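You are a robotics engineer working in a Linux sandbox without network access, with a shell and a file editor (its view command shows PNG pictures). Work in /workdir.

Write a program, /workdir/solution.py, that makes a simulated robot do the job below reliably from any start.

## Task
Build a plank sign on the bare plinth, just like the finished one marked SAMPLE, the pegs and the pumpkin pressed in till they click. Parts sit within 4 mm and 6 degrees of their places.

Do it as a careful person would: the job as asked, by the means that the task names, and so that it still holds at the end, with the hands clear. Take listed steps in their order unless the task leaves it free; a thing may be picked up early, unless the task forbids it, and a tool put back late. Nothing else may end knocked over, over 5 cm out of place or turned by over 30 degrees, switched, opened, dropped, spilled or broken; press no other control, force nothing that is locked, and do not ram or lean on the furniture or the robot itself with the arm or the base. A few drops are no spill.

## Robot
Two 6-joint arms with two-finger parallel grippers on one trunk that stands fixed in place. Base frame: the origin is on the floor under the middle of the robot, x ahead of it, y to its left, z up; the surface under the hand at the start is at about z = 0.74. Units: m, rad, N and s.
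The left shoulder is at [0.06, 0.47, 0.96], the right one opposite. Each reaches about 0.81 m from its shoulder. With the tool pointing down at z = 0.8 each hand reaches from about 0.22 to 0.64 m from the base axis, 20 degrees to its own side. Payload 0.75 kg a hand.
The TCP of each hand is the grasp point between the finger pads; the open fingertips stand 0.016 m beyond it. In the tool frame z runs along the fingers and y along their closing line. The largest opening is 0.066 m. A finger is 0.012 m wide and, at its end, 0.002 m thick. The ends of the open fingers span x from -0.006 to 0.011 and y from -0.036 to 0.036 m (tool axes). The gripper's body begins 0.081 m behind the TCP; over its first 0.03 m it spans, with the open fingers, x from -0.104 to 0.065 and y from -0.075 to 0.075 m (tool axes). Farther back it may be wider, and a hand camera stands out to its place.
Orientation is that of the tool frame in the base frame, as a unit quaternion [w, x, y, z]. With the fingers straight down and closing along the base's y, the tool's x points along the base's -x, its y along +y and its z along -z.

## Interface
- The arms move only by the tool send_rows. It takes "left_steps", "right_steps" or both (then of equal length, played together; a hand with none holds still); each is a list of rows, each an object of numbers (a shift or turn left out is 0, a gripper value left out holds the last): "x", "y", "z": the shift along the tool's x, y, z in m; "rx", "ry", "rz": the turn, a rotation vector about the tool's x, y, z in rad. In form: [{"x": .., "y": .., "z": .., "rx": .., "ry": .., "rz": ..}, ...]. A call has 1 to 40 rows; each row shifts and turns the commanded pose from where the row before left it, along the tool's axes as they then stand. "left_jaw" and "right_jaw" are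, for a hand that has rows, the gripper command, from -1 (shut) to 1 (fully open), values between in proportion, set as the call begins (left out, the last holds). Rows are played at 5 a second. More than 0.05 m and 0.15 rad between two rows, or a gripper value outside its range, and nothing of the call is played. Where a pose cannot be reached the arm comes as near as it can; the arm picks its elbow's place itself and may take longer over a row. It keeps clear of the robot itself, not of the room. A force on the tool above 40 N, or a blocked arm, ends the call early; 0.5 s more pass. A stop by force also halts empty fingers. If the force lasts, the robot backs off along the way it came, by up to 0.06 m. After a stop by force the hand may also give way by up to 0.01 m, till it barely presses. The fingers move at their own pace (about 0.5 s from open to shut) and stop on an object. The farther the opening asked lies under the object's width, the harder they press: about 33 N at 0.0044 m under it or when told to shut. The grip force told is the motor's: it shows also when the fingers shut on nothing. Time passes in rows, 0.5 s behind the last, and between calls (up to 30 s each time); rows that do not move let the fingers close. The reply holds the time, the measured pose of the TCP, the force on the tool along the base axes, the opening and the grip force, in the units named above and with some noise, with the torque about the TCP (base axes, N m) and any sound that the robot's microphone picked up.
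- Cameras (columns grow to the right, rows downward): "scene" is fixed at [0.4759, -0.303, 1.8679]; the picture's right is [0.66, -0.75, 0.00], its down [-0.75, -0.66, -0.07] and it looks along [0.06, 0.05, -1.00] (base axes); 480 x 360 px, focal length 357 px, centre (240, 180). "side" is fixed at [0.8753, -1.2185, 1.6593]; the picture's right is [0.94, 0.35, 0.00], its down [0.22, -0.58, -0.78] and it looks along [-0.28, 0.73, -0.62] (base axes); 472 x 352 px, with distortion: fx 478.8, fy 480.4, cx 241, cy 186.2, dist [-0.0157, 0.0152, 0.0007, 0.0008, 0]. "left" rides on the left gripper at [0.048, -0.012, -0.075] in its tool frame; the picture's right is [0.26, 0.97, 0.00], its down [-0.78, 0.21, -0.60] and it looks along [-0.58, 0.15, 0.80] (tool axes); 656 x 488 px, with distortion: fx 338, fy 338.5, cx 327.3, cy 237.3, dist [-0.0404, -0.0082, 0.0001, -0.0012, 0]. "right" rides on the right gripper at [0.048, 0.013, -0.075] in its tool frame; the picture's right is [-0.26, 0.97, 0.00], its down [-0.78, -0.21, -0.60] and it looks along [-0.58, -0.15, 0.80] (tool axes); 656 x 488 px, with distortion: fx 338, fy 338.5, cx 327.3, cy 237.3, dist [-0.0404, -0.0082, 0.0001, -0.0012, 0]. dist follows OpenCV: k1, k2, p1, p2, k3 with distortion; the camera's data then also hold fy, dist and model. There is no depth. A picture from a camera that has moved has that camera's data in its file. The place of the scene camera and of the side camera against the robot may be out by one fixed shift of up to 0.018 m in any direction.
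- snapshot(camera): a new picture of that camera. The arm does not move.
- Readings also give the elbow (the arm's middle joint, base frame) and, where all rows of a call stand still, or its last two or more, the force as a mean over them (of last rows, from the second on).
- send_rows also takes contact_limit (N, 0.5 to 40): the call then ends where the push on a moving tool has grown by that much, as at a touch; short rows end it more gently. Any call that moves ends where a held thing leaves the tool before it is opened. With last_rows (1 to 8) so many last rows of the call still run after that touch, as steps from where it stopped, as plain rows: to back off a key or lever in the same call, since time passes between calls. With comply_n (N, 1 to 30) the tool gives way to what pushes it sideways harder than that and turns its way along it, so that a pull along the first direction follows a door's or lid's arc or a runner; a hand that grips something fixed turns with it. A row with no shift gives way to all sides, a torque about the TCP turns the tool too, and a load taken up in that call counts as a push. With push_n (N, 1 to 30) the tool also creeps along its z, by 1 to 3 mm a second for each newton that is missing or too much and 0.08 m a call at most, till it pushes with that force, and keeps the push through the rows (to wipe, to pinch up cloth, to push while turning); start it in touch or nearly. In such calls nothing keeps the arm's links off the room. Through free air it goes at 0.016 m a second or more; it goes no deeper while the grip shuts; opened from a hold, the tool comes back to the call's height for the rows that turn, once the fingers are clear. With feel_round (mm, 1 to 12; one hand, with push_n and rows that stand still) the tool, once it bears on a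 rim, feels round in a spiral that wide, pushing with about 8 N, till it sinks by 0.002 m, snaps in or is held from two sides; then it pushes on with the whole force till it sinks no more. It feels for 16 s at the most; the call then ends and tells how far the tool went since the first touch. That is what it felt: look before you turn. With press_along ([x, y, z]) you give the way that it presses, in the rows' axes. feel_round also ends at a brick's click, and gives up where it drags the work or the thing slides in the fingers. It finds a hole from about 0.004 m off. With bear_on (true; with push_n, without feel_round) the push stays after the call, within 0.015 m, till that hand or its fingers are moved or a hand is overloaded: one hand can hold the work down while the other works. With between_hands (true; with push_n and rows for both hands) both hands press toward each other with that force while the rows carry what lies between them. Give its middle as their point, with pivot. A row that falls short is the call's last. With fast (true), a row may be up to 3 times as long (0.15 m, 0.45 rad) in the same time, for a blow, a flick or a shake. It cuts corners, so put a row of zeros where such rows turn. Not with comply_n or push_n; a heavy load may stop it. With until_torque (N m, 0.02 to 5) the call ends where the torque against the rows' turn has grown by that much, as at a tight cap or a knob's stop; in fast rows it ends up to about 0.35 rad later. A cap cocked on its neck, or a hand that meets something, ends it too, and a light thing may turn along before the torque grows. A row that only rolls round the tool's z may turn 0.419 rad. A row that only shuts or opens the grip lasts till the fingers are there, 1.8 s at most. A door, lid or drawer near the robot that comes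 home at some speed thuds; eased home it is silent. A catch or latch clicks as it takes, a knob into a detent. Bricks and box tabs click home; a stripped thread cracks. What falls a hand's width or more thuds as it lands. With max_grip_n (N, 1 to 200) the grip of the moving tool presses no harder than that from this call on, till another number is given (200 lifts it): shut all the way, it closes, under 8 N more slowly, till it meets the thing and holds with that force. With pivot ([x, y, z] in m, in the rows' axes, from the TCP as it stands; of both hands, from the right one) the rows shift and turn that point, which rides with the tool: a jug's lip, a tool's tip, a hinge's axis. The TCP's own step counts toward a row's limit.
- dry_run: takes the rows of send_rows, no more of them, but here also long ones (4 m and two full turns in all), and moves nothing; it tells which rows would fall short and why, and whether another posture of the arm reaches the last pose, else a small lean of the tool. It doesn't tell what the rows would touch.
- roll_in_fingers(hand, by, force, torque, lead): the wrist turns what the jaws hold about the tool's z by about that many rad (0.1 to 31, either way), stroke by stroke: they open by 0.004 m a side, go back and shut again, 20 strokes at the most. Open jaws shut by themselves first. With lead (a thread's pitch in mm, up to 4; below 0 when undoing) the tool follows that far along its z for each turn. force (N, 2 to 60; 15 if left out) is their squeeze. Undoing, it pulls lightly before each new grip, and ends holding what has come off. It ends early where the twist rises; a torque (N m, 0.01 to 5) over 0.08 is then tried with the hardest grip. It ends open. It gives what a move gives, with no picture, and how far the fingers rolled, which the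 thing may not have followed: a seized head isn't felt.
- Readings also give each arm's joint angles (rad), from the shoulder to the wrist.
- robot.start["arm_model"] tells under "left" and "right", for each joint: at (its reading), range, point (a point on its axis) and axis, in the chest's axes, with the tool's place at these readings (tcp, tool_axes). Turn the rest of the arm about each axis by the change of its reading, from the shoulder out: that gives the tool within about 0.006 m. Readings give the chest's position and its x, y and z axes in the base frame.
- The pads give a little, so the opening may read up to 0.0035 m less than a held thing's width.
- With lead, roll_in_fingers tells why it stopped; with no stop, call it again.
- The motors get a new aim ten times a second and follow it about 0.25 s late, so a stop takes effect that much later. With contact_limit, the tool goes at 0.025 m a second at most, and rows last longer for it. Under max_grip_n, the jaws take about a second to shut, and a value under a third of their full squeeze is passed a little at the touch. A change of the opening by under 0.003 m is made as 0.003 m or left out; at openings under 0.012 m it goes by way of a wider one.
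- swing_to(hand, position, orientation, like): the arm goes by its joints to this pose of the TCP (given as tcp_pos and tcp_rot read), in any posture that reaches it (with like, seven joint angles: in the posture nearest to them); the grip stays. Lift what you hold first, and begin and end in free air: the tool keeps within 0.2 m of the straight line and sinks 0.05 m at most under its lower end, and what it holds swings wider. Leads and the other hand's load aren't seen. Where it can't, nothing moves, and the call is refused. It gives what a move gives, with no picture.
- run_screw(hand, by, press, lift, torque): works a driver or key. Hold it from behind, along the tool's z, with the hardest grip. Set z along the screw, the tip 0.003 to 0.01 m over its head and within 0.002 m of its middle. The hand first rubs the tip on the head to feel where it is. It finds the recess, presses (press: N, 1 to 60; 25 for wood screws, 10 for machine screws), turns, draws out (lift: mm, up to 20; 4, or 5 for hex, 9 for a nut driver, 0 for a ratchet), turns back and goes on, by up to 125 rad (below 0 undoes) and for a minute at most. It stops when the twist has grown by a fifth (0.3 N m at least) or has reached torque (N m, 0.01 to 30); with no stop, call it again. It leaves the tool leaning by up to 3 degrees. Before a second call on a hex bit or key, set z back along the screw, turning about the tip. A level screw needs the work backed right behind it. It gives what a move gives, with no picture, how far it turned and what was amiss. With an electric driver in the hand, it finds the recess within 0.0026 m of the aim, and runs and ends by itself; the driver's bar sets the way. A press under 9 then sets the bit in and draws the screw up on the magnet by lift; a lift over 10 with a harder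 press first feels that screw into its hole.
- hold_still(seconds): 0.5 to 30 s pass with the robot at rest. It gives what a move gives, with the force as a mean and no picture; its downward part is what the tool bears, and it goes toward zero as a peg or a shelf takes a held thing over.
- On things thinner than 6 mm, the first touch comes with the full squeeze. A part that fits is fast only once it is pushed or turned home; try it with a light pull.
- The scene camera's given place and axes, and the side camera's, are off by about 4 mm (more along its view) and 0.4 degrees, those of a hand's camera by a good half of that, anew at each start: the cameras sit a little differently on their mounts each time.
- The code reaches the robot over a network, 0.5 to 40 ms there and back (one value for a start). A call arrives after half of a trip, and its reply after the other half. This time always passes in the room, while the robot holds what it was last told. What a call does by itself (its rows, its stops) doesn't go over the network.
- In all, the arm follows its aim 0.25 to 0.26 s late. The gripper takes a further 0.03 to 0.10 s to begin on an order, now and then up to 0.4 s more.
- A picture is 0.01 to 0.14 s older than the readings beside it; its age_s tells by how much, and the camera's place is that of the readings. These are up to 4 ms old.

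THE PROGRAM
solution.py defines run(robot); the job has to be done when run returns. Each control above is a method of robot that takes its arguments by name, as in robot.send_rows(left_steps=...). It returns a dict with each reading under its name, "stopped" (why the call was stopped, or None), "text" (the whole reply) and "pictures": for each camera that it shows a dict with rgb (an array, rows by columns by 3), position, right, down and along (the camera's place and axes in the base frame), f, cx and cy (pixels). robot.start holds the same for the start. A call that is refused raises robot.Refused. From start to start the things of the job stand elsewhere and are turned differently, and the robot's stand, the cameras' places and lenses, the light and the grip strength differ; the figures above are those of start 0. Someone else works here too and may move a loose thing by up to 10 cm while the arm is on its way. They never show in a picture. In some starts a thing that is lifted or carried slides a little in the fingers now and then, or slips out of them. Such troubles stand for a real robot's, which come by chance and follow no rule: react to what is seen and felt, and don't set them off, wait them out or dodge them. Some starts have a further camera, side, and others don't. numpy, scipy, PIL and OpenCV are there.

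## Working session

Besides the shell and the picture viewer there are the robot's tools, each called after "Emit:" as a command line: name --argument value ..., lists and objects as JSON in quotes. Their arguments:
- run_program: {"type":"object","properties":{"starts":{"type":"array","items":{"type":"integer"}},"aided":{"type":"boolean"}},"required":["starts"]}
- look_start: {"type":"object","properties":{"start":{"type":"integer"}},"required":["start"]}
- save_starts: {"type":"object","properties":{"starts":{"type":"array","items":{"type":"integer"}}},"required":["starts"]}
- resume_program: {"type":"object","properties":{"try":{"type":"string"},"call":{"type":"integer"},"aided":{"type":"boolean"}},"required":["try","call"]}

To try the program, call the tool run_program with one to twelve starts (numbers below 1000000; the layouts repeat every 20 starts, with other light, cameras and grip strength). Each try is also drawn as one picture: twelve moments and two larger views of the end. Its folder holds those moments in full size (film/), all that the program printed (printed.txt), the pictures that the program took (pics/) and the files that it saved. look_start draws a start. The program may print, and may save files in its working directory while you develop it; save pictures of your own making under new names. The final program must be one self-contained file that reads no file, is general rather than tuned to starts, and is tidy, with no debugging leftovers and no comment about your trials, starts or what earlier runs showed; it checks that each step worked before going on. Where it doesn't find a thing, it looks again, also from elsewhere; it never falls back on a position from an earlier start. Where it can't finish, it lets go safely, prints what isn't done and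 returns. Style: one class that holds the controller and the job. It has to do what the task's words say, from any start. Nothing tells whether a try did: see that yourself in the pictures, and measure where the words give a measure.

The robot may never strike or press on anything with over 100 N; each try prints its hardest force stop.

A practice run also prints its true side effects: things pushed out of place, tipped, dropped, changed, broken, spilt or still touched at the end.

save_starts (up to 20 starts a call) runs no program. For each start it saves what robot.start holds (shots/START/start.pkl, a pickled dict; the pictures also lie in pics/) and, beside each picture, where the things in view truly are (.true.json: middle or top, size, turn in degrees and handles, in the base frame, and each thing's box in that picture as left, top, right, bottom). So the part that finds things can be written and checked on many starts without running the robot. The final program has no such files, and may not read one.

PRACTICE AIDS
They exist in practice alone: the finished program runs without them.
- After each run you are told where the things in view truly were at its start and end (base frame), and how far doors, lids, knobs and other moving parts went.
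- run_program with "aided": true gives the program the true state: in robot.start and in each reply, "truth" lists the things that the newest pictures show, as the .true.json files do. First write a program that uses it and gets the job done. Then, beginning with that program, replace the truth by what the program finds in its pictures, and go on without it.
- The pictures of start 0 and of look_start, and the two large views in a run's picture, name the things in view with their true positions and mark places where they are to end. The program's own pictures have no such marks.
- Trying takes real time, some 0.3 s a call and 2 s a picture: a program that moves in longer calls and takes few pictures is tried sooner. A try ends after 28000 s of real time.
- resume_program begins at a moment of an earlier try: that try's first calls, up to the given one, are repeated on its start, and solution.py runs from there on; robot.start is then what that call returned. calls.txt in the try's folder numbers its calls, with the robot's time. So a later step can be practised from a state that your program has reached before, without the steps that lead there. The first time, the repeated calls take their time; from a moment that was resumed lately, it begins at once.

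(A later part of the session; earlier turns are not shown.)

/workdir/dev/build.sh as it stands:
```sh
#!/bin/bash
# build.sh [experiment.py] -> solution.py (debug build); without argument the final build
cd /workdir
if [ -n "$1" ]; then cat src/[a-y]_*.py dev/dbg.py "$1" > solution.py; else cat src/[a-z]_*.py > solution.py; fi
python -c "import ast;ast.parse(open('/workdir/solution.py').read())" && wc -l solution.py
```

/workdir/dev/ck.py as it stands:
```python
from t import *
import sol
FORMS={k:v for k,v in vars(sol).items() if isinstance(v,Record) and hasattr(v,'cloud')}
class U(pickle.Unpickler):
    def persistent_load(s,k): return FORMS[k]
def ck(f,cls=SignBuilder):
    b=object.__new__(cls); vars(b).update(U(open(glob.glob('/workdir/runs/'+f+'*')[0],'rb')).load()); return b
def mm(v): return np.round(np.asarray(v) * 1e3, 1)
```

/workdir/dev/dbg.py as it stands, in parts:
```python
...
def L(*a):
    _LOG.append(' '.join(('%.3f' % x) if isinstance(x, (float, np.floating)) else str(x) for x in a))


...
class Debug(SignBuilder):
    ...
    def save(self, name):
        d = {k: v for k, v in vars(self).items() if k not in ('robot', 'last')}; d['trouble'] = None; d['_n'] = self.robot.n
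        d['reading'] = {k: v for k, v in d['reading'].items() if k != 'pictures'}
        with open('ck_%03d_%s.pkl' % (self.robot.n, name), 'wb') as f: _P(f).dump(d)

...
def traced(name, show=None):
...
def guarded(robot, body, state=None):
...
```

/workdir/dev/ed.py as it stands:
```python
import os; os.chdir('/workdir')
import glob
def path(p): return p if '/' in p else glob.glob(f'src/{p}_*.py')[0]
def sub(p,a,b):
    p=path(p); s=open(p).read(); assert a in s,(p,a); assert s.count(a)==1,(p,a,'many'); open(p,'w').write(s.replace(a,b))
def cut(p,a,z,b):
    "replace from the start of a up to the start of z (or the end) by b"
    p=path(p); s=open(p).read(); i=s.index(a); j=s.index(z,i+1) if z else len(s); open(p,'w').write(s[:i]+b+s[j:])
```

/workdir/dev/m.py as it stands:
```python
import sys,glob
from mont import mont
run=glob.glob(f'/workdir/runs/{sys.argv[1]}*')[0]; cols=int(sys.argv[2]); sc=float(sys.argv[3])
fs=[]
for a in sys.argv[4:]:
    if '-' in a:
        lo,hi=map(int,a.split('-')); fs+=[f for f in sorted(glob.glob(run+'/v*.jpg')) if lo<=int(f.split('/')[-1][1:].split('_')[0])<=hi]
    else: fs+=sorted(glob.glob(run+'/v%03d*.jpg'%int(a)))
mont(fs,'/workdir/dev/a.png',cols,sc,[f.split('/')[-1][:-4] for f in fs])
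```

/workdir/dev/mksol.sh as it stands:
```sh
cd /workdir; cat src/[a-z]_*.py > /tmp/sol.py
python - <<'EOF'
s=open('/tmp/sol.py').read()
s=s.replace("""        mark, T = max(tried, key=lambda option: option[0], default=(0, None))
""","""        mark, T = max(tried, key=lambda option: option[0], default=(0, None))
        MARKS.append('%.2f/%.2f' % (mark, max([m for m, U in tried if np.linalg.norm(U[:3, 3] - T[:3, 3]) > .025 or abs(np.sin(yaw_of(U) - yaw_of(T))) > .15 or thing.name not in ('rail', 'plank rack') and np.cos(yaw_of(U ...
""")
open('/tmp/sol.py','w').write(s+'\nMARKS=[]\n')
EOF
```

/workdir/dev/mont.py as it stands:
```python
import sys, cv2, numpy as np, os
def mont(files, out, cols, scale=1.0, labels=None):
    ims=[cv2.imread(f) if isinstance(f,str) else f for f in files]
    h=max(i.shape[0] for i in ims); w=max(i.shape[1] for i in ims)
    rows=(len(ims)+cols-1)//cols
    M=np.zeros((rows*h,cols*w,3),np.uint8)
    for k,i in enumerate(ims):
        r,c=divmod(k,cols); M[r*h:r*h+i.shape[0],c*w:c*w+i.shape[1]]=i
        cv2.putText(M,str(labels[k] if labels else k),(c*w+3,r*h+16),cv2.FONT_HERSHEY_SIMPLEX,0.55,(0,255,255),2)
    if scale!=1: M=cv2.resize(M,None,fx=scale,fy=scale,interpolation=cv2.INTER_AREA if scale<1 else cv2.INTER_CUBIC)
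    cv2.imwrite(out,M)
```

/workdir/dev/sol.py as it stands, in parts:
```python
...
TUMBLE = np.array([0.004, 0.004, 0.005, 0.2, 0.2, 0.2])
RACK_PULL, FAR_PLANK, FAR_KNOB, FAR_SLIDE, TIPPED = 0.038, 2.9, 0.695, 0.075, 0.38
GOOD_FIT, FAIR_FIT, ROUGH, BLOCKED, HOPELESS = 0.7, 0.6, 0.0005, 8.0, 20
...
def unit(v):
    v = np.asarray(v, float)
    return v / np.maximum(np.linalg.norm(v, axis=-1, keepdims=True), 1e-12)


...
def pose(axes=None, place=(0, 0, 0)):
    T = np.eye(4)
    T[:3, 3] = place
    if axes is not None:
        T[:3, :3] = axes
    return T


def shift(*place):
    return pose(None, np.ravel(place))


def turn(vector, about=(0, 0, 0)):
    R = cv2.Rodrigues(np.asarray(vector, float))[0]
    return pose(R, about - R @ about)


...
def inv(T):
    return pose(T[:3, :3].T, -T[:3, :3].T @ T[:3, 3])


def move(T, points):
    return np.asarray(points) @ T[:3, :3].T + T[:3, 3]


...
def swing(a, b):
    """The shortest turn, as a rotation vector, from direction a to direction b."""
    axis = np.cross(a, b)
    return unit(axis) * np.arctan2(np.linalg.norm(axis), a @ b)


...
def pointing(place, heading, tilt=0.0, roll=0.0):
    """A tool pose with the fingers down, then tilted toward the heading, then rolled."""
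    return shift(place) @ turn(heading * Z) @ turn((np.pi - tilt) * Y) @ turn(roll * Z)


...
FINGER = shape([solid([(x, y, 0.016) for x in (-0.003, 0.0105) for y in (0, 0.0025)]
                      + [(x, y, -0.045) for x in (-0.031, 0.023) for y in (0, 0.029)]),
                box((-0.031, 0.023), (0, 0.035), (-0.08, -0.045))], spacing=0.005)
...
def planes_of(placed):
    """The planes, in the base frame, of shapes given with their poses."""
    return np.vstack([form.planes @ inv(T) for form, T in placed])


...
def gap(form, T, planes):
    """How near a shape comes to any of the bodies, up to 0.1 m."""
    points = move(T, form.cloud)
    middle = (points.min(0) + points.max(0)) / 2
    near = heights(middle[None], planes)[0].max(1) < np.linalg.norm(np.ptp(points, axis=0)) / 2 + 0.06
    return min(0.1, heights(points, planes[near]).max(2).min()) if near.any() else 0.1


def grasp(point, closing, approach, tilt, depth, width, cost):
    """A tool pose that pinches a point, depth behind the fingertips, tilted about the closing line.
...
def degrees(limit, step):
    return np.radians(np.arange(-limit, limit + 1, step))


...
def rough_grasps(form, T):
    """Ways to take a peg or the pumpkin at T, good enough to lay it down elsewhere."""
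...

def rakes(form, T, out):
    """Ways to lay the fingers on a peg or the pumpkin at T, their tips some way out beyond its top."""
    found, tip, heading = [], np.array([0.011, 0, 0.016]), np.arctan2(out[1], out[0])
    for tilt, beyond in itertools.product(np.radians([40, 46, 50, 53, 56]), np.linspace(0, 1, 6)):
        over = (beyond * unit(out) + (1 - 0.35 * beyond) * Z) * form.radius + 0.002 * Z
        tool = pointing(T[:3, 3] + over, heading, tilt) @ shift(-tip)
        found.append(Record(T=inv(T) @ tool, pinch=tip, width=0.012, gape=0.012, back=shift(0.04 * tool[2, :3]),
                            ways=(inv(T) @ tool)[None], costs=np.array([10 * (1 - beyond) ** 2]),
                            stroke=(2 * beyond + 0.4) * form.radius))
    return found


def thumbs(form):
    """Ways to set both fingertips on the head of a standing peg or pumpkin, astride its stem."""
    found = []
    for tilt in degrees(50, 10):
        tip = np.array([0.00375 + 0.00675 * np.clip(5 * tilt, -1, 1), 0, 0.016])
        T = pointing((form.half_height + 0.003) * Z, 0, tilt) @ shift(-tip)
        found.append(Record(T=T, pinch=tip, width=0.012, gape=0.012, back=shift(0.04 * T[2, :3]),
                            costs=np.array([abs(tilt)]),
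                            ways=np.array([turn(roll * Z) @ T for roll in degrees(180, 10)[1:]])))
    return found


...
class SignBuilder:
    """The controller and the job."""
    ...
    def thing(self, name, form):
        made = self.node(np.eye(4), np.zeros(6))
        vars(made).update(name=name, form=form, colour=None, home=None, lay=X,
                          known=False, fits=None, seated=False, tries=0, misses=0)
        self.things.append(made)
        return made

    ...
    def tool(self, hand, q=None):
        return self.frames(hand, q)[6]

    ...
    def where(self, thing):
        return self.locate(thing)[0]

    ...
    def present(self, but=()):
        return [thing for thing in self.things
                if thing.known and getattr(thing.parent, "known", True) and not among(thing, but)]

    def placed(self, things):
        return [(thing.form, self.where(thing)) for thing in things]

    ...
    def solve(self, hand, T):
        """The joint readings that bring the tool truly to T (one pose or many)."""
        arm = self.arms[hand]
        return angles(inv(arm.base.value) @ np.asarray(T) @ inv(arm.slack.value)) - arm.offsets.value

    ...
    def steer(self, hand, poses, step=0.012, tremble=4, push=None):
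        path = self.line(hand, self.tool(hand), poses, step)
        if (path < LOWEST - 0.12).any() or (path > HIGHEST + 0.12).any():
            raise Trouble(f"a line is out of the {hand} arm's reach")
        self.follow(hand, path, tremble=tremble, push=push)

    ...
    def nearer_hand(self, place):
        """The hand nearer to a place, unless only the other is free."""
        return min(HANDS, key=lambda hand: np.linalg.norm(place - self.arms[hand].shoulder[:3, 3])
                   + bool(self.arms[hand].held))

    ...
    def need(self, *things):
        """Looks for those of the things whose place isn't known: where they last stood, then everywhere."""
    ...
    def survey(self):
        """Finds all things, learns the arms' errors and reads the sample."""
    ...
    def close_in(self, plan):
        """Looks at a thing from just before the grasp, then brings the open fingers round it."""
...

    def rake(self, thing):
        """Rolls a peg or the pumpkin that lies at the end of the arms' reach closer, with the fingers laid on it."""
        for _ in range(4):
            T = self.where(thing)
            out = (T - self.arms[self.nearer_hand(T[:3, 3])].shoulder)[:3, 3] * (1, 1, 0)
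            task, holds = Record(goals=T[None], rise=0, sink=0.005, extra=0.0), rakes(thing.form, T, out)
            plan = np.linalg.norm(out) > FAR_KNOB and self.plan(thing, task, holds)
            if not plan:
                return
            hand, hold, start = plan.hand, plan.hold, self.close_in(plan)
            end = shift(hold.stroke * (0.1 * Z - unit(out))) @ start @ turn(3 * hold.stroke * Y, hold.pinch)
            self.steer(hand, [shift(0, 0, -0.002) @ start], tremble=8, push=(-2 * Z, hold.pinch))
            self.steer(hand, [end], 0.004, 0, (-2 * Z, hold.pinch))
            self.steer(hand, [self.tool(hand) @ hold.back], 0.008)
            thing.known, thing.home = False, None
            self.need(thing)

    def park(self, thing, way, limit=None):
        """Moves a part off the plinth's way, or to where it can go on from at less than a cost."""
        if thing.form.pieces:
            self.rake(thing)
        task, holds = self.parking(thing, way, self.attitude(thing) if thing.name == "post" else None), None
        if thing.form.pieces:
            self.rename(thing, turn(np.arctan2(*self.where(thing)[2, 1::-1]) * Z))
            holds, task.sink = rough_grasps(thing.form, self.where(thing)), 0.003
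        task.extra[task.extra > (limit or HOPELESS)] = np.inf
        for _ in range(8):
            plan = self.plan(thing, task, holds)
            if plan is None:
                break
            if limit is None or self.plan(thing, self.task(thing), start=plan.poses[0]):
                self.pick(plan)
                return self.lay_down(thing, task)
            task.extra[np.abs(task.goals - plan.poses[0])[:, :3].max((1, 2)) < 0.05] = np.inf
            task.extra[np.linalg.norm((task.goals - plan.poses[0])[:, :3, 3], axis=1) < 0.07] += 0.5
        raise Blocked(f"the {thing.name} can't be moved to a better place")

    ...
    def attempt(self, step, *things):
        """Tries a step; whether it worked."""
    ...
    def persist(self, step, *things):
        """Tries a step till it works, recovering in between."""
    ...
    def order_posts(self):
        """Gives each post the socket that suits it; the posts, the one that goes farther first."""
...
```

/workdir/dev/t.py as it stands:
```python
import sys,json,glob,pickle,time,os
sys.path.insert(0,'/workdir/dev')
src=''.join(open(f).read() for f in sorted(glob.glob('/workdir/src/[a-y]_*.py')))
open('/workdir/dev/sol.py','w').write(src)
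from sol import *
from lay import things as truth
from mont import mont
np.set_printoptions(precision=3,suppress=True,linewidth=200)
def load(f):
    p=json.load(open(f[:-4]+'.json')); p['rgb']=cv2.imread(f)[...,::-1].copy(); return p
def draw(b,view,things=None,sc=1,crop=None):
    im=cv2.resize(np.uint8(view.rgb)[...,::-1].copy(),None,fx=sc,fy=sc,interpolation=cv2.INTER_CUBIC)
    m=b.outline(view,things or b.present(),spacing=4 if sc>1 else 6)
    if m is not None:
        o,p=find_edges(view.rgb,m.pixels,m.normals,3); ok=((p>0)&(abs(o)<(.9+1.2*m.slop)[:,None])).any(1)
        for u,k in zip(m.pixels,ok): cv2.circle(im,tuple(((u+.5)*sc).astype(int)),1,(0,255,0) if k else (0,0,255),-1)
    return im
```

```bash
cd /workdir/dev && cat > e_.py <<'E'
from ed import *
cut('b', 'def rakes(', 'def thumbs(', '''def rakes(form, T, out):
    """Ways to lay the fingers on a peg or the pumpkin at T, their tips some way out beyond its top.

    Each leads to the tool pose at the end of a stroke that rolls the thing back.
    """
    found, tip = [], np.array([0.011, 0, 0.016])
    for tilt, beyond in itertools.product(np.radians([40, 46, 50, 53, 56]), np.linspace(0, 1, 6)):
        first = T[:3, 3] + (beyond * out + (1.1 - 0.35 * beyond) * Z) * form.radius
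        stroke = (2 * beyond + 0.4) * form.radius
        start, end = (pointing(first + part * (0.1 * Z - out), np.arctan2(out[1], out[0]), tilt - 3 * part)
                      @ shift(-tip) for part in (0, stroke))
        found.append(Record(T=inv(T) @ end, pinch=tip, width=0.012, gape=0.012, back=shift(0.04 * start[2, :3]),
                            ways=(inv(T) @ start)[None], costs=np.array([7 * (1 - beyond) ** 2])))
    return found


''')
cut('i', '    def rake(', '    def park(', '''    def rake(self, thing):
        """Rolls a peg or the pumpkin closer, with the fingers laid on it, while it is too far for a good grasp."""
        for _ in range(4):
            T = self.where(thing)
            out = (T - self.arms[self.nearer_hand(T[:3, 3])].shoulder)[:3, 3] * (1, 1, 0)
            task = Record(goals=T[None], rise=0, sink=0.005, extra=0.0)
            direct = self.plan(thing, task, rough_grasps(thing.form, T))
            far = np.linalg.norm(out) > FAR_KNOB and not (direct and direct.cost < 5.5)
            plan = far and self.plan(thing, task, rakes(thing.form, T, unit(out)))
            if not plan:
                return
            hand, hold, start = plan.hand, plan.hold, self.close_in(plan)
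            self.steer(hand, [shift(0, 0, -0.002) @ start], tremble=8, push=(-2 * Z, hold.pinch))
            self.steer(hand, [self.where(thing) @ hold.T], 0.004, 0, (-2 * Z, hold.pinch))
            self.steer(hand, [self.tool(hand) @ hold.back], 0.008)
            thing.known, thing.home = False, None
            self.need(thing)

''')
sub('a','RACK_PULL, FAR_PLANK, FAR_KNOB, FAR_SLIDE, TIPPED = 0.038, 2.9, 0.695,','RACK_PULL, FAR_PLANK, FAR_KNOB, FAR_SLIDE, TIPPED = 0.038, 2.9, 0.67,')
E
python3 e_.py; cd ..; sh dev/mksol.sh; cd dev; cat > t32.py <<'E'
from ck import *
import sol,os,time
for pat,name in (('052_start148/ck_*mount_peg*','peg'),('063_start236/ck_*mount_peg*','peg'),('070_start267/ck_*mount_pumpkin*','pumpkin')):
  for f in sorted(glob.glob('/workdir/runs/'+pat))[:1]:
   f=os.path.relpath(f,'/workdir/runs')[:-4]
   for more in (-0.03,-0.015,0,0.01,0.02):
    b=ck(f); [setattr(p,'known',False) for p in b.posts if not p.seated]; t=max([x for x in b.things if x.name==name],key=lambda x:b.where(x)[0,3])
    T=b.where(t); out=(T-b.arms['right'].shoulder)[:3,3]*(1,1,0); t.value=T=shift(more*unit(out))@T
    task = Record(goals= T[None], rise=0, sink=0.005, extra=0.0)
    p=b.plan(t,task,rakes(t.form,T,unit(out)))
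    t0=time.time(); d=b.plan(t,task,rough_grasps(t.form,T)); t0=time.time()-t0
    s=''
    if p:
        W=T@p.way; q=b.solve(p.hand,W); hold=p.hold
        end = T@hold.T
        s=('cost %.1f stroke %.0f tilt %.0f'%(p.cost,1e3*np.linalg.norm(move(end,hold.pinch)-move(W,hold.pinch)),np.degrees(np.arccos(-W[2,2]))),q[[1,2,4]],'end tilt %.0f'%np.degrees(np.arccos(-end[2,2])),b.solve(p.hand,end)[[1,2,4]],'finger gap',mm(gap(FINGER,W@shift(0,.006,0),planes_of([(t.form,T)]))))
    print(f[:12],name,'dist %.3f'%(np.linalg.norm(out)+more),'direct',d and round(d.cost,1),'%.1fs'%t0,*s)
E
python3 t32.py
cat > x14.py <<'E'

FILM = False
def shot(b, tag):
    T = b.robot.truth; T = T.get('things', []) if isinstance(T, dict) else T
    L('  TRUE', tag, [(t['name'][:6], np.round(t['centre'], 3).tolist(), round(t['yaw'])) for t in T if 'pumpkin' in t['name']])
def body(b):
    b.survey()
    b.attempt(b.persist, b.draw_near)
    b.need(b.plinth)
    far = max([b.pumpkin] + b.pegs, key=lambda t: min(np.linalg.norm((b.where(t) - a.shoulder)[:2, 3]) for a in b.arms.values()))
    if far is b.pumpkin:
        for post in b.order_posts():
            b.persist(b.mount, post)
    b.save('go')
    print('go at', b.robot.n, far.name, np.round(b.where(far)[:3, 3], 3))
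def run(robot):
    guarded(robot, body)
E
cd ..; bash dev/build.sh dev/x14.py
```

```text
052_start148 peg dist 0.662 direct 4.8 0.4s cost 1.7 stroke 38 tilt 40 [1.006 1.012 0.421] end tilt 34 [0.906 1.151 0.495] finger gap 4.5
052_start148 peg dist 0.677 direct 6.5 0.4s cost 1.9 stroke 38 tilt 40 [1.073 0.875 0.491] end tilt 34 [0.963 1.035 0.554] finger gap 4.5
052_start148 peg dist 0.692 direct None 0.3s cost 2.7 stroke 38 tilt 46 [1.09  0.891 0.353] end tilt 40 [0.971 1.065 0.411] finger gap 4.3
052_start148 peg dist 0.702 direct None 0.3s cost 3.0 stroke 38 tilt 46 [1.142 0.785 0.407] end tilt 40 [1.012 0.981 0.454] finger gap 4.3
052_start148 peg dist 0.712 direct None 0.4s cost 3.8 stroke 38 tilt 50 [1.161 0.784 0.319] end tilt 44 [1.023 0.994 0.361] finger gap 4.1
063_start236 peg dist 0.706 direct 6.9 0.3s cost 2.6 stroke 38 tilt 46 [1.115 0.846 0.41 ] end tilt 40 [0.993 1.027 0.465] finger gap 1.8
063_start236 peg dist 0.721 direct None 0.3s cost 3.6 stroke 38 tilt 50 [1.16  0.792 0.351] end tilt 44 [1.024 0.997 0.394] finger gap 1.4
063_start236 peg dist 0.736 direct None 0.3s cost 6.3 stroke 25 tilt 53 [1.18  0.771 0.298] end tilt 49 [1.079 0.929 0.317] finger gap 1.1
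063_start236 peg dist 0.746 direct None 0.3s cost 9.8 stroke 19 tilt 56 [1.197 0.765 0.236] end tilt 53 [1.115 0.894 0.244] finger gap 0.0
063_start236 peg dist 0.756 direct None 0.3s
070_start267 pumpkin dist 0.701 direct 6.8 0.4s cost 2.6 stroke 55 tilt 46 [1.117 0.797 0.385] end tilt 37 [0.944 1.05  0.468] finger gap 2.8
070_start267 pumpkin dist 0.716 direct None 0.3s cost 3.6 stroke 55 tilt 50 [1.163 0.74  0.326] end tilt 41 [0.97  1.028 0.393] finger gap 2.5
070_start267 pumpkin dist 0.731 direct None 0.3s cost 5.8 stroke 37 tilt 53 [1.164 0.755 0.257] end tilt 47 [1.023 0.97  0.292] finger gap 1.7
070_start267 pumpkin dist 0.741 direct None 0.3s cost 8.7 stroke 27 tilt 53 [1.195 0.687 0.295] end tilt 48 [1.077 0.873 0.308] finger gap 1.5
070_start267 pumpkin dist 0.751 direct None 0.3s cost 12.6 stroke 18 tilt 56 [1.2   0.701 0.223] end tilt 53 [1.116 0.837 0.226] finger gap 1.2
2686 solution.py
```

```bash
cd /workdir && cat > dev/x14.py <<'E'

FILM = False
def shot(b, tag):
    T = b.robot.truth; T = T.get('things', []) if isinstance(T, dict) else T
    L('  TRUE', tag, [(t['name'][:6], np.round(t['centre'], 3).tolist(), round(t['yaw'])) for t in T if 'pumpkin' in t['name']])
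def _close_in(self, plan):
    T = self.where(plan.thing)
    if plan.thing.form.pieces:
        W = T @ plan.way
        L('  close_in', plan.thing.name, 'cost %.1f' % plan.cost, 'at', T[:3, 3], 'axis', T[:3, 2], 'tip', mm(move(W, plan.hold.pinch) - T[:3, 3]), 'tilt %.0f' % np.degrees(np.arccos(-W[2, 2])), 'w', plan.hold.width)
    r = SignBuilder.close_in(self, plan)
    if plan.thing.form.pieces: shot(self, 'before'); L('  est', self.where(plan.thing)[:3, 3])
    return r
Debug.close_in = _close_in
CHECKPOINTS = ('drag', 'draw_near', 'rake')
traced('rake')
def body(b):
    global FILM
    b.survey()
    b.attempt(b.persist, b.draw_near)
    b.need(b.plinth)
    far = max([b.pumpkin] + b.pegs, key=lambda t: min(np.linalg.norm((b.where(t) - a.shoulder)[:2, 3]) for a in b.arms.values()))
    print(far.name, np.round(b.where(far)[:3, 3], 3))
    if far is b.pumpkin:
        FILM = True; b.attempt(b.persist, b.mount, far); FILM = False
        for post in b.order_posts():
            b.persist(b.mount, post)
        FILM = True
        if not far.seated: b.attempt(b.persist, b.mount, far)
        print('seated', far.seated)
    else:
        FILM = True
        print(b.attempt(b.persist, b.park, far, [b.where(b.plinth)]), np.round(b.where(far)[:3, 3], 3))
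def run(robot):
    guarded(robot, body)
E
bash dev/build.sh dev/x14.py
```

```text
2704 solution.py
```

Emit:
run_program --starts '[287,267,247,296,276,288]' --aided true

```text
start 287: the program ran to its end; ended at 641 s after 228 calls; force stops 0; side effects: none; picture: runs/074_start287/film.png
truly, at the start (base frame, m): bare sign plinth middle [0.465, 0.094, 0.753], turned 0.0 degrees; grooved post middle [0.397, -0.252, 0.856], turned -158.0 degrees; grooved post middle [0.431, -0.336, 0.856], turned -68.0 degrees; green plank middle [0.456, 0.31, 0.764], turned -77.0 degrees; orange plank middle [0.558, 0.333, 0.764], turned -77.0 degrees; white plank middle [0.355, 0.288, 0.764], turned -77.0 degrees; red plank middle [0.507, 0.322, 0.764], turned -77.0 degrees; yellow plank middle [0.406, 0.299, 0.764], turned -77.0 degrees; sign cap rail middle [0.3, -0.066, 0.748], turned 140.0 degrees; cream pumpkin peg middle [0.59, -0.124, 0.754], turned 167.0 degrees; cream pumpkin peg middle [0.487, -0.09, 0.754], turned 167.0 degrees; orange wooden pumpkin middle [0.68, -0.07, 0.762], turned -65.0 degrees; plank rack middle [0.456, 0.31, 0.746], turned -77.0 degrees; post and peg rack middle [0.368, -0.313, 0.758], turned -68.0 degrees
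truly, at the end (base frame, m): bare sign plinth middle [0.363, 0.037, 0.753], turned 2.0 degrees; grooved post middle [0.262, 0.055, 0.846], turned 2.0 degrees; grooved post middle [0.462, 0.062, 0.846], turned -178.0 degrees; green plank middle [0.456, 0.31, 0.764], turned -77.0 degrees; orange plank middle [0.558, 0.333, 0.764], turned -77.0 degrees; white plank middle [0.355, 0.288, 0.764], turned -77.0 degrees; red plank middle [0.507, 0.322, 0.764], turned -77.0 degrees; yellow plank middle [0.406, 0.299, 0.764], turned -77.0 degrees; sign cap rail middle [0.58, 0.537, 0.748], turned 180.0 degrees; cream pumpkin peg middle [0.571, -0.123, 0.752], turned 166.0 degrees; cream pumpkin peg middle [0.487, -0.09, 0.754], turned 167.0 degrees; orange wooden pumpkin middle [0.449, 0.014, 0.777], turned 54.0 degrees; plank rack middle [0.456, 0.31, 0.746], turned -77.0 degrees; post and peg rack middle [0.368, -0.313, 0.758], turned -68.0 degrees; finished sample sign middle [0.814, 0.288, 0.867], turned -48.0 degrees
pumpkin [ 0.671 -0.065  0.763]
seated True
['80:the pumpkin is not where it should be', "87:the pumpkin can't be moved to a better place"]
calls 228 sim 641 real 773 cpu 89

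start 267: the program ran to its end; ended at 451 s after 168 calls; force stops 0; side effects: none; picture: runs/074_start267/film.png
truly, at the start (base frame, m): bare sign plinth middle [0.465, 0.094, 0.753], turned 0.0 degrees; grooved post middle [0.397, -0.252, 0.856], turned -158.0 degrees; grooved post middle [0.431, -0.336, 0.856], turned -68.0 degrees; green plank middle [0.456, 0.31, 0.764], turned -77.0 degrees; orange plank middle [0.558, 0.333, 0.764], turned -77.0 degrees; white plank middle [0.355, 0.288, 0.764], turned -77.0 degrees; red plank middle [0.507, 0.322, 0.764], turned -77.0 degrees; yellow plank middle [0.406, 0.299, 0.764], turned -77.0 degrees; sign cap rail middle [0.3, -0.066, 0.748], turned 140.0 degrees; cream pumpkin peg middle [0.59, -0.124, 0.754], turned 167.0 degrees; cream pumpkin peg middle [0.487, -0.09, 0.754], turned 167.0 degrees; orange wooden pumpkin middle [0.68, -0.07, 0.762], turned -65.0 degrees; plank rack middle [0.456, 0.31, 0.746], turned -77.0 degrees; post and peg rack middle [0.368, -0.313, 0.758], turned -68.0 degrees
truly, at the end (base frame, m): bare sign plinth middle [0.367, 0.041, 0.753], turned 2.0 degrees; grooved post middle [0.466, 0.066, 0.846], turned -178.0 degrees; grooved post middle [0.266, 0.059, 0.846], turned 2.0 degrees; green plank middle [0.456, 0.31, 0.764], turned -77.0 degrees; orange plank middle [0.558, 0.333, 0.764], turned -77.0 degrees; white plank middle [0.355, 0.288, 0.764], turned -77.0 degrees; red plank middle [0.507, 0.322, 0.764], turned -77.0 degrees; yellow plank middle [0.406, 0.299, 0.764], turned -77.0 degrees; sign cap rail middle [0.579, -0.449, 0.748], turned 60.0 degrees; cream pumpkin peg middle [0.554, -0.116, 0.754], turned -66.0 degrees; cream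 pumpkin peg middle [0.487, -0.09, 0.754], turned 167.0 degrees; orange wooden pumpkin middle [0.609, -0.124, 0.762], turned 53.0 degrees; post and peg rack middle [0.368, -0.313, 0.758], turned -68.0 degrees
pumpkin [ 0.669 -0.066  0.762]
seated False
['71:the pumpkin is not where it should be', "79:the pumpkin can't be moved to a better place", "168:the pumpkin can't be moved to a better place"]
calls 168 sim 451 real 561 cpu 79

start 247: the program ran to its end; ended at 623 s after 230 calls; force stops 0; side effects: none; picture: runs/074_start247/film.png
truly, at the start (base frame, m): bare sign plinth middle [0.465, 0.094, 0.753], turned 0.0 degrees; grooved post middle [0.397, -0.252, 0.856], turned -158.0 degrees; grooved post middle [0.431, -0.336, 0.856], turned -68.0 degrees; green plank middle [0.456, 0.31, 0.764], turned -77.0 degrees; orange plank middle [0.558, 0.333, 0.764], turned -77.0 degrees; white plank middle [0.355, 0.288, 0.764], turned -77.0 degrees; red plank middle [0.507, 0.322, 0.764], turned -77.0 degrees; yellow plank middle [0.406, 0.299, 0.764], turned -77.0 degrees; sign cap rail middle [0.3, -0.066, 0.748], turned 140.0 degrees; cream pumpkin peg middle [0.59, -0.124, 0.754], turned 167.0 degrees; cream pumpkin peg middle [0.487, -0.09, 0.754], turned 167.0 degrees; orange wooden pumpkin middle [0.68, -0.07, 0.762], turned -65.0 degrees; plank rack middle [0.456, 0.31, 0.746], turned -77.0 degrees; post and peg rack middle [0.368, -0.313, 0.758], turned -68.0 degrees
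truly, at the end (base frame, m): bare sign plinth middle [0.365, 0.04, 0.753], turned 1.0 degrees; grooved post middle [0.465, 0.065, 0.846], turned -178.0 degrees; grooved post middle [0.265, 0.06, 0.846], turned 1.0 degrees; green plank middle [0.456, 0.31, 0.764], turned -77.0 degrees; orange plank middle [0.558, 0.333, 0.764], turned -77.0 degrees; white plank middle [0.355, 0.288, 0.764], turned -77.0 degrees; red plank middle [0.507, 0.322, 0.764], turned -77.0 degrees; yellow plank middle [0.406, 0.299, 0.764], turned -77.0 degrees; sign cap rail middle [0.579, 0.508, 0.748], turned 150.0 degrees; cream pumpkin peg middle [0.585, -0.124, 0.754], turned 169.0 degrees; cream pumpkin peg middle [0.487, -0.09, 0.754], turned 167.0 degrees; orange wooden pumpkin middle [0.451, 0.016, 0.777], turned 138.0 degrees; plank rack middle [0.456, 0.31, 0.746], turned -77.0 degrees; post and peg rack middle [0.368, -0.313, 0.758], turned -68.0 degrees
pumpkin [ 0.669 -0.065  0.762]
seated True
['77:the pumpkin is not where it should be', "83:the pumpkin can't be moved to a better place"]
calls 230 sim 623 real 748 cpu 89

start 296: the program ran to its end; ended at 216 s after 62 calls; force stops 0; side effects: none; picture: runs/074_start296/film.png
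truly, at the start (base frame, m): bare sign plinth middle [0.369, 0.279, 0.753], turned 84.0 degrees; grooved post middle [0.528, -0.224, 0.856], turned 173.0 degrees; grooved post middle [0.517, -0.314, 0.856], turned -98.0 degrees; green plank middle [0.625, 0.364, 0.764], turned -100.0 degrees; orange plank middle [0.727, 0.345, 0.764], turned -100.0 degrees; white plank middle [0.522, 0.383, 0.764], turned -100.0 degrees; red plank middle [0.676, 0.354, 0.764], turned -100.0 degrees; yellow plank middle [0.573, 0.373, 0.764], turned -100.0 degrees; sign cap rail middle [0.526, 0.045, 0.748], turned 172.0 degrees; cream pumpkin peg middle [0.249, -0.212, 0.754], turned -140.0 degrees; cream pumpkin peg middle [0.704, -0.137, 0.754], turned 6.0 degrees; orange wooden pumpkin middle [0.595, -0.058, 0.762], turned -174.0 degrees; post and peg rack middle [0.472, -0.263, 0.758], turned -97.0 degrees; plank rack middle [0.625, 0.364, 0.746], turned -100.0 degrees
truly, at the end (base frame, m): bare sign plinth middle [0.313, 0.074, 0.753], turned 92.0 degrees; grooved post middle [0.528, -0.224, 0.856], turned 173.0 degrees; grooved post middle [0.517, -0.314, 0.856], turned -98.0 degrees; green plank middle [0.625, 0.364, 0.764], turned -100.0 degrees; orange plank middle [0.727, 0.345, 0.764], turned -100.0 degrees; white plank middle [0.522, 0.383, 0.764], turned -100.0 degrees; red plank middle [0.676, 0.354, 0.764], turned -100.0 degrees; yellow plank middle [0.573, 0.373, 0.764], turned -100.0 degrees; sign cap rail middle [0.526, 0.045, 0.748], turned 172.0 degrees; cream pumpkin peg middle [0.249, -0.212, 0.754], turned -140.0 degrees; cream pumpkin peg middle [0.704, -0.137, 0.754], turned 6.0 degrees; orange wooden pumpkin middle [0.595, -0.058, 0.762], turned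 -174.0 degrees; post and peg rack middle [0.472, -0.263, 0.758], turned -97.0 degrees; plank rack middle [0.625, 0.364, 0.746], turned -100.0 degrees
peg [ 0.714 -0.113  0.756]
False [ 0.714 -0.113  0.756]
["62:the peg can't be moved to a better place"]
calls 62 sim 216 real 246 cpu 41

start 276: the program ran to its end; ended at 268 s after 89 calls; force stops 0; side effects: none; picture: runs/074_start276/film.png
truly, at the start (base frame, m): bare sign plinth middle [0.369, 0.279, 0.753], turned 84.0 degrees; grooved post middle [0.527, -0.227, 0.856], turned 172.0 degrees; grooved post middle [0.515, -0.316, 0.856], turned -98.0 degrees; green plank middle [0.625, 0.364, 0.764], turned -100.0 degrees; orange plank middle [0.727, 0.345, 0.764], turned -100.0 degrees; white plank middle [0.522, 0.383, 0.764], turned -100.0 degrees; red plank middle [0.676, 0.354, 0.764], turned -100.0 degrees; yellow plank middle [0.573, 0.373, 0.764], turned -100.0 degrees; sign cap rail middle [0.526, 0.045, 0.748], turned 172.0 degrees; cream pumpkin peg middle [0.249, -0.212, 0.754], turned -140.0 degrees; cream pumpkin peg middle [0.704, -0.137, 0.754], turned 6.0 degrees; orange wooden pumpkin middle [0.595, -0.058, 0.762], turned -174.0 degrees; plank rack middle [0.625, 0.364, 0.746], turned -100.0 degrees; post and peg rack middle [0.472, -0.265, 0.758], turned -98.0 degrees
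truly, at the end (base frame, m): bare sign plinth middle [0.312, 0.058, 0.753], turned 91.0 degrees; grooved post middle [0.527, -0.227, 0.856], turned 172.0 degrees; grooved post middle [0.515, -0.316, 0.856], turned -98.0 degrees; green plank middle [0.625, 0.364, 0.764], turned -100.0 degrees; orange plank middle [0.727, 0.345, 0.764], turned -100.0 degrees; white plank middle [0.522, 0.383, 0.764], turned -100.0 degrees; red plank middle [0.676, 0.354, 0.764], turned -100.0 degrees; yellow plank middle [0.573, 0.373, 0.764], turned -100.0 degrees; sign cap rail middle [0.526, 0.045, 0.748], turned 172.0 degrees; cream pumpkin peg middle [0.249, -0.212, 0.754], turned -140.0 degrees; cream pumpkin peg middle [0.704, -0.137, 0.754], turned 6.0 degrees; orange wooden pumpkin middle [0.595, -0.058, 0.762], turned -174.0 degrees; post and peg rack middle [0.472, -0.265, 0.758], turned -98.0 degrees; plank rack middle [0.625, 0.364, 0.746], turned -100.0 degrees
peg [ 0.705 -0.117  0.756]
False [ 0.705 -0.117  0.756]
["89:the peg can't be moved to a better place"]
calls 89 sim 268 real 321 cpu 56

start 288: the program ran to its end; ended at 291 s after 99 calls; force stops 0; side effects: none; picture: runs/074_start288/film.png
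truly, at the start (base frame, m): bare sign plinth middle [0.581, -0.012, 0.753], turned -67.0 degrees; grooved post middle [0.535, -0.305, 0.856], turned 180.0 degrees; grooved post middle [0.535, -0.395, 0.856], turned -90.0 degrees; green plank middle [0.477, 0.277, 0.764], turned -96.0 degrees; orange plank middle [0.581, 0.267, 0.764], turned -96.0 degrees; white plank middle [0.374, 0.287, 0.764], turned -96.0 degrees; red plank middle [0.529, 0.272, 0.764], turned -96.0 degrees; yellow plank middle [0.425, 0.282, 0.764], turned -96.0 degrees; sign cap rail middle [0.31, -0.058, 0.748], turned 72.0 degrees; cream pumpkin peg middle [0.717, -0.224, 0.754], turned 39.0 degrees; cream pumpkin peg middle [0.514, -0.508, 0.754], turned -39.0 degrees; orange wooden pumpkin middle [0.321, -0.212, 0.762], turned 179.0 degrees; plank rack middle [0.477, 0.277, 0.746], turned -96.0 degrees; post and peg rack middle [0.485, -0.35, 0.758], turned -90.0 degrees
truly, at the end (base frame, m): bare sign plinth middle [0.352, 0.012, 0.753], turned 2.0 degrees; grooved post middle [0.535, -0.305, 0.856], turned 180.0 degrees; grooved post middle [0.535, -0.395, 0.856], turned -90.0 degrees; green plank middle [0.477, 0.277, 0.764], turned -96.0 degrees; orange plank middle [0.581, 0.267, 0.764], turned -96.0 degrees; white plank middle [0.374, 0.287, 0.764], turned -96.0 degrees; red plank middle [0.529, 0.272, 0.764], turned -96.0 degrees; yellow plank middle [0.425, 0.282, 0.764], turned -96.0 degrees; sign cap rail middle [0.431, 0.475, 0.748], turned -1.0 degrees; cream pumpkin peg middle [0.717, -0.224, 0.754], turned 39.0 degrees; cream pumpkin peg middle [0.514, -0.508, 0.754], turned -39.0 degrees; orange wooden pumpkin middle [0.321, -0.212, 0.762], turned 179.0 degrees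; plank rack middle [0.477, 0.277, 0.746], turned -96.0 degrees; finished sample sign middle [0.82, 0.186, 0.867], turned -78.0 degrees; post and peg rack middle [0.485, -0.35, 0.758], turned -90.0 degrees
peg [ 0.722 -0.23   0.755]
False [ 0.722 -0.23   0.755]
["99:the peg can't be moved to a better place"]
calls 99 sim 291 real 360 cpu 47
```

```bash
cd /workdir && for s in 267 287 247; do echo == $s; awk '/> mount pumpkin/{p=1} /> mount post/{p=0} p' runs/074_start$s/log.txt | grep -v "^  see\|settle\|guide" | cut -c1-190 | head -60; done
```

```text
== 267
> mount pumpkin @71 t=212
> park pumpkin @71 t=212
> rake pumpkin @71 t=212
! park Blocked("the pumpkin can't be moved to a better place")
!! 71 the pumpkin is not where it should be @ mount>mount>fetch>lose
> recover left @71 t=212
> recover right @71 t=212
> mount pumpkin @71 t=212
> at_home pumpkin @71 t=212
< at_home False cpu 0.0
> search pumpkin @74 t=225
> fit_part pumpkin @79 t=238
< fit_part (True, array([ 0.67 , -0.066,  0.762]), array([-0.406,  0.907,  0.115])) cpu 2.2
> park pumpkin @79 t=238
> rake pumpkin @79 t=238
! park Blocked("the pumpkin can't be moved to a better place")
!! 79 the pumpkin can't be moved to a better place @ mount>mount>fetch>park
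> recover left @79 t=238
> recover right @79 t=238
> mount pumpkin @129 t=353
> park pumpkin @129 t=353
> rake pumpkin @129 t=353
  close_in pumpkin cost 6.4 at [ 0.67  -0.066  0.762] axis [-0.406  0.906  0.117] tip [11.4  7.5 20.2] tilt 53 w 0.012
  TRUE before [('cream ', [0.59, -0.124, 0.754], 167), ('cream ', [0.487, -0.09, 0.754], 167), ('orange', [0.658, -0.081, 0.762], -146)]
  est [ 0.67  -0.066  0.762]
  push 138 f 2.000 miss [ -3.6  -2.7 -11.9] z 768.1
  push 140 f 2.000 miss [-2.1 -0.7 -7.8] z 777.8
> at_home pumpkin @142 t=380
< at_home False cpu 0.0
> search pumpkin @145 t=394
> fit_part pumpkin @150 t=408
< fit_part (True, array([ 0.628, -0.09 ,  0.763]), array([-0.662,  0.731,  0.167])) cpu 2.3
  close_in pumpkin cost 2.0 at [ 0.628 -0.09   0.763] axis [-0.662  0.731  0.167] tip [18.9 12.6 17. ] tilt 40 w 0.012
  TRUE before [('cream ', [0.59, -0.124, 0.754], 167), ('cream ', [0.487, -0.09, 0.754], 167), ('orange', [0.64, -0.094, 0.762], -147)]
  est [ 0.628 -0.09   0.763]
  push 157 f 2.000 miss [-1.2 -0.8 -6. ] z 771.7
  push 159 f 2.000 miss [-0.5 -1.3 -4.4] z 780.7
> at_home pumpkin @161 t=432
< at_home False cpu 0.0
> search pumpkin @163 t=438
> fit_part pumpkin @168 t=451
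< fit_part (True, array([ 0.596, -0.121,  0.762]), array([-0.753,  0.652,  0.094])) cpu 2.4
! park Blocked("the pumpkin can't be moved to a better place")
!! 168 the pumpkin can't be moved to a better place @ mount>mount>fetch>park
> recover left @168 t=451
> recover right @168 t=451
== 287
> mount pumpkin @80 t=256
> park pumpkin @80 t=256
> rake pumpkin @80 t=256
! park Blocked("the pumpkin can't be moved to a better place")
!! 80 the pumpkin is not where it should be @ mount>mount>fetch>lose
> recover left @80 t=256
> recover right @80 t=256
> mount pumpkin @80 t=256
> at_home pumpkin @80 t=256
< at_home False cpu 0.0
> search pumpkin @83 t=272
> fit_part pumpkin @87 t=286
< fit_part (True, array([ 0.671, -0.063,  0.762]), array([-0.402,  0.911,  0.091])) cpu 2.3
> park pumpkin @87 t=286
> rake pumpkin @87 t=286
! park Blocked("the pumpkin can't be moved to a better place")
!! 87 the pumpkin can't be moved to a better place @ mount>mount>fetch>park
> recover left @87 t=286
> recover right @87 t=286
> mount pumpkin @139 t=418
> park pumpkin @139 t=418
> rake pumpkin @139 t=418
  close_in pumpkin cost 6.0 at [ 0.671 -0.064  0.762] axis [-0.403  0.91   0.098] tip [11.3  7.5 20.2] tilt 53 w 0.012
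  TRUE before [('cream ', [0.59, -0.124, 0.754], 167), ('cream ', [0.487, -0.09, 0.754], 167), ('orange', [0.66, -0.08, 0.762], -146)]
  est [ 0.671 -0.064  0.762]
  push 149 f 2.000 miss [ -4.9  -3.2 -13.5] z 766.5
  push 151 f 2.000 miss [-3.4 -1.6 -6.4] z 779.3
> at_home pumpkin @153 t=447
< at_home False cpu 0.0
> search pumpkin @156 t=458
> fit_part pumpkin @161 t=469
< fit_part (True, array([ 0.627, -0.09 ,  0.763]), array([-0.616,  0.783,  0.085])) cpu 2.6
  close_in pumpkin cost 2.4 at [ 0.627 -0.09   0.763] axis [-0.616  0.783  0.085] tip [18.9 12.6 17. ] tilt 40 w 0.012
  TRUE before [('cream ', [0.59, -0.124, 0.754], 167), ('cream ', [0.487, -0.09, 0.754], 167), ('orange', [0.638, -0.095, 0.762], -147)]
  est [ 0.627 -0.09   0.763]
  push 171 f 2.000 miss [-2.6 -1.2 -4.2] z 773.6
  push 173 f 2.000 miss [-1.1 -0.9 -2.9] z 782.1
> at_home pumpkin @175 t=500
< at_home False cpu 0.0
> search pumpkin @177 t=506
> fit_part pumpkin @182 t=520
< fit_part (True, array([ 0.601, -0.115,  0.761]), array([-0.734,  0.672,  0.101])) cpu 2.5
> pick @182 t=520
  hold right cost 5.2 at [0. 0. 0.] z [-0.83  0.4  -0.39] y [-0.08  0.61  0.79] skew 0
  close_in pumpkin cost 5.2 at [ 0.601 -0.115  0.761] axis [-0.734  0.672  0.101] tip [0. 0. 0.] tilt 30 w 0.045
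  TRUE before [('cream ', [0.583, -0.128, 0.754], 170), ('cream ', [0.487, -0.09, 0.754], 167), ('orange', [0.612, -0.119, 0.761], 53)]
  est [ 0.601 -0.115  0.761]
  shut 191 w 38.6 grip 32.600
> release pumpkin @197 t=560
> pick @199 t=563
  hold right cost 2.2 at [0.  0.  1.5] z [ 0.77  0.   -0.64] y [0. 1. 0.] skew 10
  close_in pumpkin cost 2.2 at [ 0.54  -0.3    0.761] axis [-0.497 -0.862  0.101] tip [-0.8 -1.3  0.2] tilt 35 w 0.045
  TRUE before [('cream ', [0.571, -0.123, 0.752], 166), ('cream ', [0.487, -0.09, 0.754], 167), ('orange', [0.551, -0.295, 0.761], 156)]
  est [ 0.541 -0.299  0.761]
  shut 208 w 42.2 grip 32.700
  watch 217 in hand [-0.7  0.1  0.8] mm [-0.1 -0.1  0.5] deg scatter [0.3]
   HEARD 225 snap
> release pumpkin plinth @226 t=638
  est pumpkin None [-0.4  0.1 -0.1] mm [-0.  0.  0.] deg
  true orange wooden pumpkin [ 85. -26.  37.] 52 0
== 247
> mount pumpkin @77 t=231
> park pumpkin @77 t=231
> rake pumpkin @77 t=231
! park Blocked("the pumpkin can't be moved to a better place")
!! 77 the pumpkin is not where it should be @ mount>mount>fetch>lose
> recover left @77 t=231
> recover right @77 t=231
> mount pumpkin @77 t=231
> at_home pumpkin @77 t=231
< at_home False cpu 0.0
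> search pumpkin @79 t=241
> fit_part pumpkin @83 t=254
< fit_part (True, array([ 0.669, -0.064,  0.762]), array([-0.408,  0.905,  0.119])) cpu 2.2
> park pumpkin @83 t=254
> rake pumpkin @83 t=254
! park Blocked("the pumpkin can't be moved to a better place")
!! 83 the pumpkin can't be moved to a better place @ mount>mount>fetch>park
> recover left @83 t=254
> recover right @83 t=254
> mount pumpkin @135 t=381
> park pumpkin @135 t=381
> rake pumpkin @135 t=381
  close_in pumpkin cost 6.0 at [ 0.669 -0.064  0.762] axis [-0.408  0.906  0.116] tip [11.3  7.6 20.2] tilt 53 w 0.012
  TRUE before [('cream ', [0.59, -0.124, 0.754], 167), ('cream ', [0.487, -0.09, 0.754], 167), ('orange', [0.675, -0.072, 0.761], -139)]
  est [ 0.669 -0.065  0.762]
  push 148 f 2.000 miss [-1.1 -2.5 -6.1] z 774.3
  push 150 f 2.000 miss [-1.5 -2.5 -6.1] z 780.2
> at_home pumpkin @152 t=424
< at_home False cpu 0.0
> search pumpkin @155 t=434
> fit_part pumpkin @160 t=446
< fit_part (True, array([ 0.624, -0.092,  0.763]), array([-0.61 ,  0.788,  0.081])) cpu 2.3
  close_in pumpkin cost 2.1 at [ 0.624 -0.092  0.763] axis [-0.61   0.788  0.081] tip [18.9 12.6 17. ] tilt 40 w 0.012
  TRUE before [('cream ', [0.585, -0.124, 0.754], 169), ('cream ', [0.487, -0.09, 0.754], 167), ('orange', [0.617, -0.116, 0.762], 63)]
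  est [ 0.624 -0.092  0.763]
  push 171 f 2.000 miss [-0.9 -1.7 -1.6] z 776.3
  push 173 f 2.000 miss [ 0.1 -0.5 -1.7] z 783.8
> at_home pumpkin @175 t=478
< at_home False cpu 0.0
> search pumpkin @177 t=484
> fit_part pumpkin @182 t=498
< fit_part (True, array([ 0.613, -0.102,  0.762]), array([-0.684,  0.722,  0.105])) cpu 2.6
> pick @182 t=498
  hold right cost 5.7 at [0. 0. 0.] z [-0.72  0.47 -0.52] y [-0.08  0.69  0.72] skew 0
  close_in pumpkin cost 5.7 at [ 0.613 -0.102  0.762] axis [-0.684  0.722  0.105] tip [0. 0. 0.] tilt 40 w 0.045
  TRUE before [('cream ', [0.585, -0.124, 0.754], 169), ('cream ', [0.487, -0.09, 0.754], 167), ('orange', [0.627, -0.107, 0.762], -158)]
  est [ 0.613 -0.102  0.763]
  shut 190 w 39.5 grip 32.000
> release pumpkin @197 t=542
> pick @199 t=546
  hold right cost 2.1 at [0.  0.  1.5] z [-0.77  0.   -0.64] y [0. 1. 0.] skew 10
  close_in pumpkin cost 2.1 at [ 0.54  -0.3    0.761] axis [-0.497 -0.862  0.101] tip [-0.8 -1.3  0.2] tilt 35 w 0.045
  TRUE before [('cream ', [0.585, -0.124, 0.754], 169), ('cream ', [0.487, -0.09, 0.754], 167), ('orange', [0.547, -0.292, 0.762], -41)]
  est [ 0.535 -0.296  0.762]
  shut 209 w 41.4 grip 32.100
  watch 219 in hand [-0.6 -0.1  0.4] mm [-2.4 -0.1  0.6] deg scatter [0.5]
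   HEARD 227 snap
> release pumpkin plinth @228 t=620
  est pumpkin True [ 0.8 -0.1 -0.1] mm [ 0. -0.  1.] deg
  true orange wooden pumpkin [ 86. -26.  37.] 137 0
```

```bash
cd /workdir/dev && ls ../runs/074_start267/ck_* && cat > t34.py <<'E'
from ck import *
for f,p,ax in (('074_start267/ck_129_rake',(0.628,-0.09,0.763),(-0.662,0.731,0.167)),('074_start287/ck_139_rake',(0.627,-0.09,0.763),(-0.616,0.783,0.085)),('074_start247/ck_135_rake',(0.624,-0.092,0.763),(-0.61,0.788,0.081))):
  for nopeg in (0,1):
    b=ck(f); t=b.pumpkin; T0=b.where(t)
    out=(T0-b.arms['right'].shoulder)[:3,3]*(1,1,0)
    if nopeg:
        for x in b.pegs: x.known=False
    c0=[mm(gap(t.form,shift(-d*unit(out))@T0,planes_of(b.placed(b.present(but=[t]))))) for d in (0.04,0.05,0.06)]
    t.value=T=shift(p)@turn(swing(T0[:3,2],unit(ax)))@pose(T0[:3,:3])
    task = Record(goals= T[None], rise=0, sink=0.005, extra=0.0)
    d=b.plan(t,task,rough_grasps(t.form,T))
    c1=[mm(gap(t.form,shift(-d_*unit(out))@T,planes_of(b.placed(b.present(but=[t]))))) for d_ in (0,0.04,0.05,0.06)]
    print(f,nopeg,d and round(d.cost,1),c0,c1,[(np.round(b.where(x)[:3,3],3),np.round(b.where(x)[:3,2],2)) for x in b.pegs][:2])
E
python3 t34.py; cd ..; python3 dev/m.py 074_start267 3 0.6 129-160
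```

```text
../runs/074_start267/ck_044_draw_near.pkl
../runs/074_start267/ck_057_drag.pkl
../runs/074_start267/ck_071_mount_pumpkin.pkl
../runs/074_start267/ck_071_rake.pkl
../runs/074_start267/ck_079_mount_post.pkl
../runs/074_start267/ck_079_rake.pkl
../runs/074_start267/ck_104_mount_post.pkl
../runs/074_start267/ck_129_mount_pumpkin.pkl
../runs/074_start267/ck_129_rake.pkl
../runs/074_start267/ck_168_end.pkl
074_start267/ck_129_rake 0 5.5 [np.float32(25.2), np.float32(17.7), np.float32(10.3)] [np.float32(16.1), np.float32(-5.2), np.float32(-7.8), np.float32(-9.8)] [(array([ 0.58 , -0.14 ,  0.756]), array([-0.09, -0.99,  0.11])), (array([ 0.489, -0.1  ,  0.756]), array([ 0.8 , -0.59,  0.11]))]
074_start267/ck_129_rake 1 5.2 [np.float64(100.0), np.float64(100.0), np.float64(100.0)] [np.float64(100.0), np.float64(100.0), np.float64(100.0), np.float64(100.0)] [(array([ 0.58 , -0.14 ,  0.756]), array([-0.09, -0.99,  0.11])), (array([ 0.489, -0.1  ,  0.756]), array([ 0.8 , -0.59,  0.11]))]
074_start287/ck_139_rake 0 5.6 [np.float32(25.5), np.float32(17.8), np.float32(10.1)] [np.float32(15.0), np.float32(-7.3), np.float32(-9.4), np.float32(-8.9)] [(array([ 0.49 , -0.098,  0.756]), array([ 0.81, -0.59,  0.09])), (array([ 0.581, -0.137,  0.756]), array([-0.09, -0.99,  0.12]))]
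074_start287/ck_139_rake 1 5.2 [np.float64(100.0), np.float64(100.0), np.float64(100.0)] [np.float64(100.0), np.float64(100.0), np.float64(100.0), np.float64(100.0)] [(array([ 0.49 , -0.098,  0.756]), array([ 0.81, -0.59,  0.09])), (array([ 0.581, -0.137,  0.756]), array([-0.09, -0.99,  0.12]))]
074_start247/ck_135_rake 0 5.7 [np.float32(25.0), np.float32(17.4), np.float32(9.9)] [np.float32(14.1), np.float32(-7.9), np.float32(-8.5), np.float32(-9.4)] [(array([ 0.579, -0.138,  0.756]), array([-0.09, -0.99,  0.11])), (array([ 0.488, -0.098,  0.755]), array([ 0.81, -0.58,  0.1 ]))]
074_start247/ck_135_rake 1 5.2 [np.float64(100.0), np.float64(100.0), np.float64(100.0)] [np.float64(100.0), np.float64(100.0), np.float64(100.0), np.float64(100.0)] [(array([ 0.579, -0.138,  0.756]), array([-0.09, -0.99,  0.11])), (array([ 0.488, -0.098,  0.755]), array([ 0.81, -0.58,  0.1 ]))]
```

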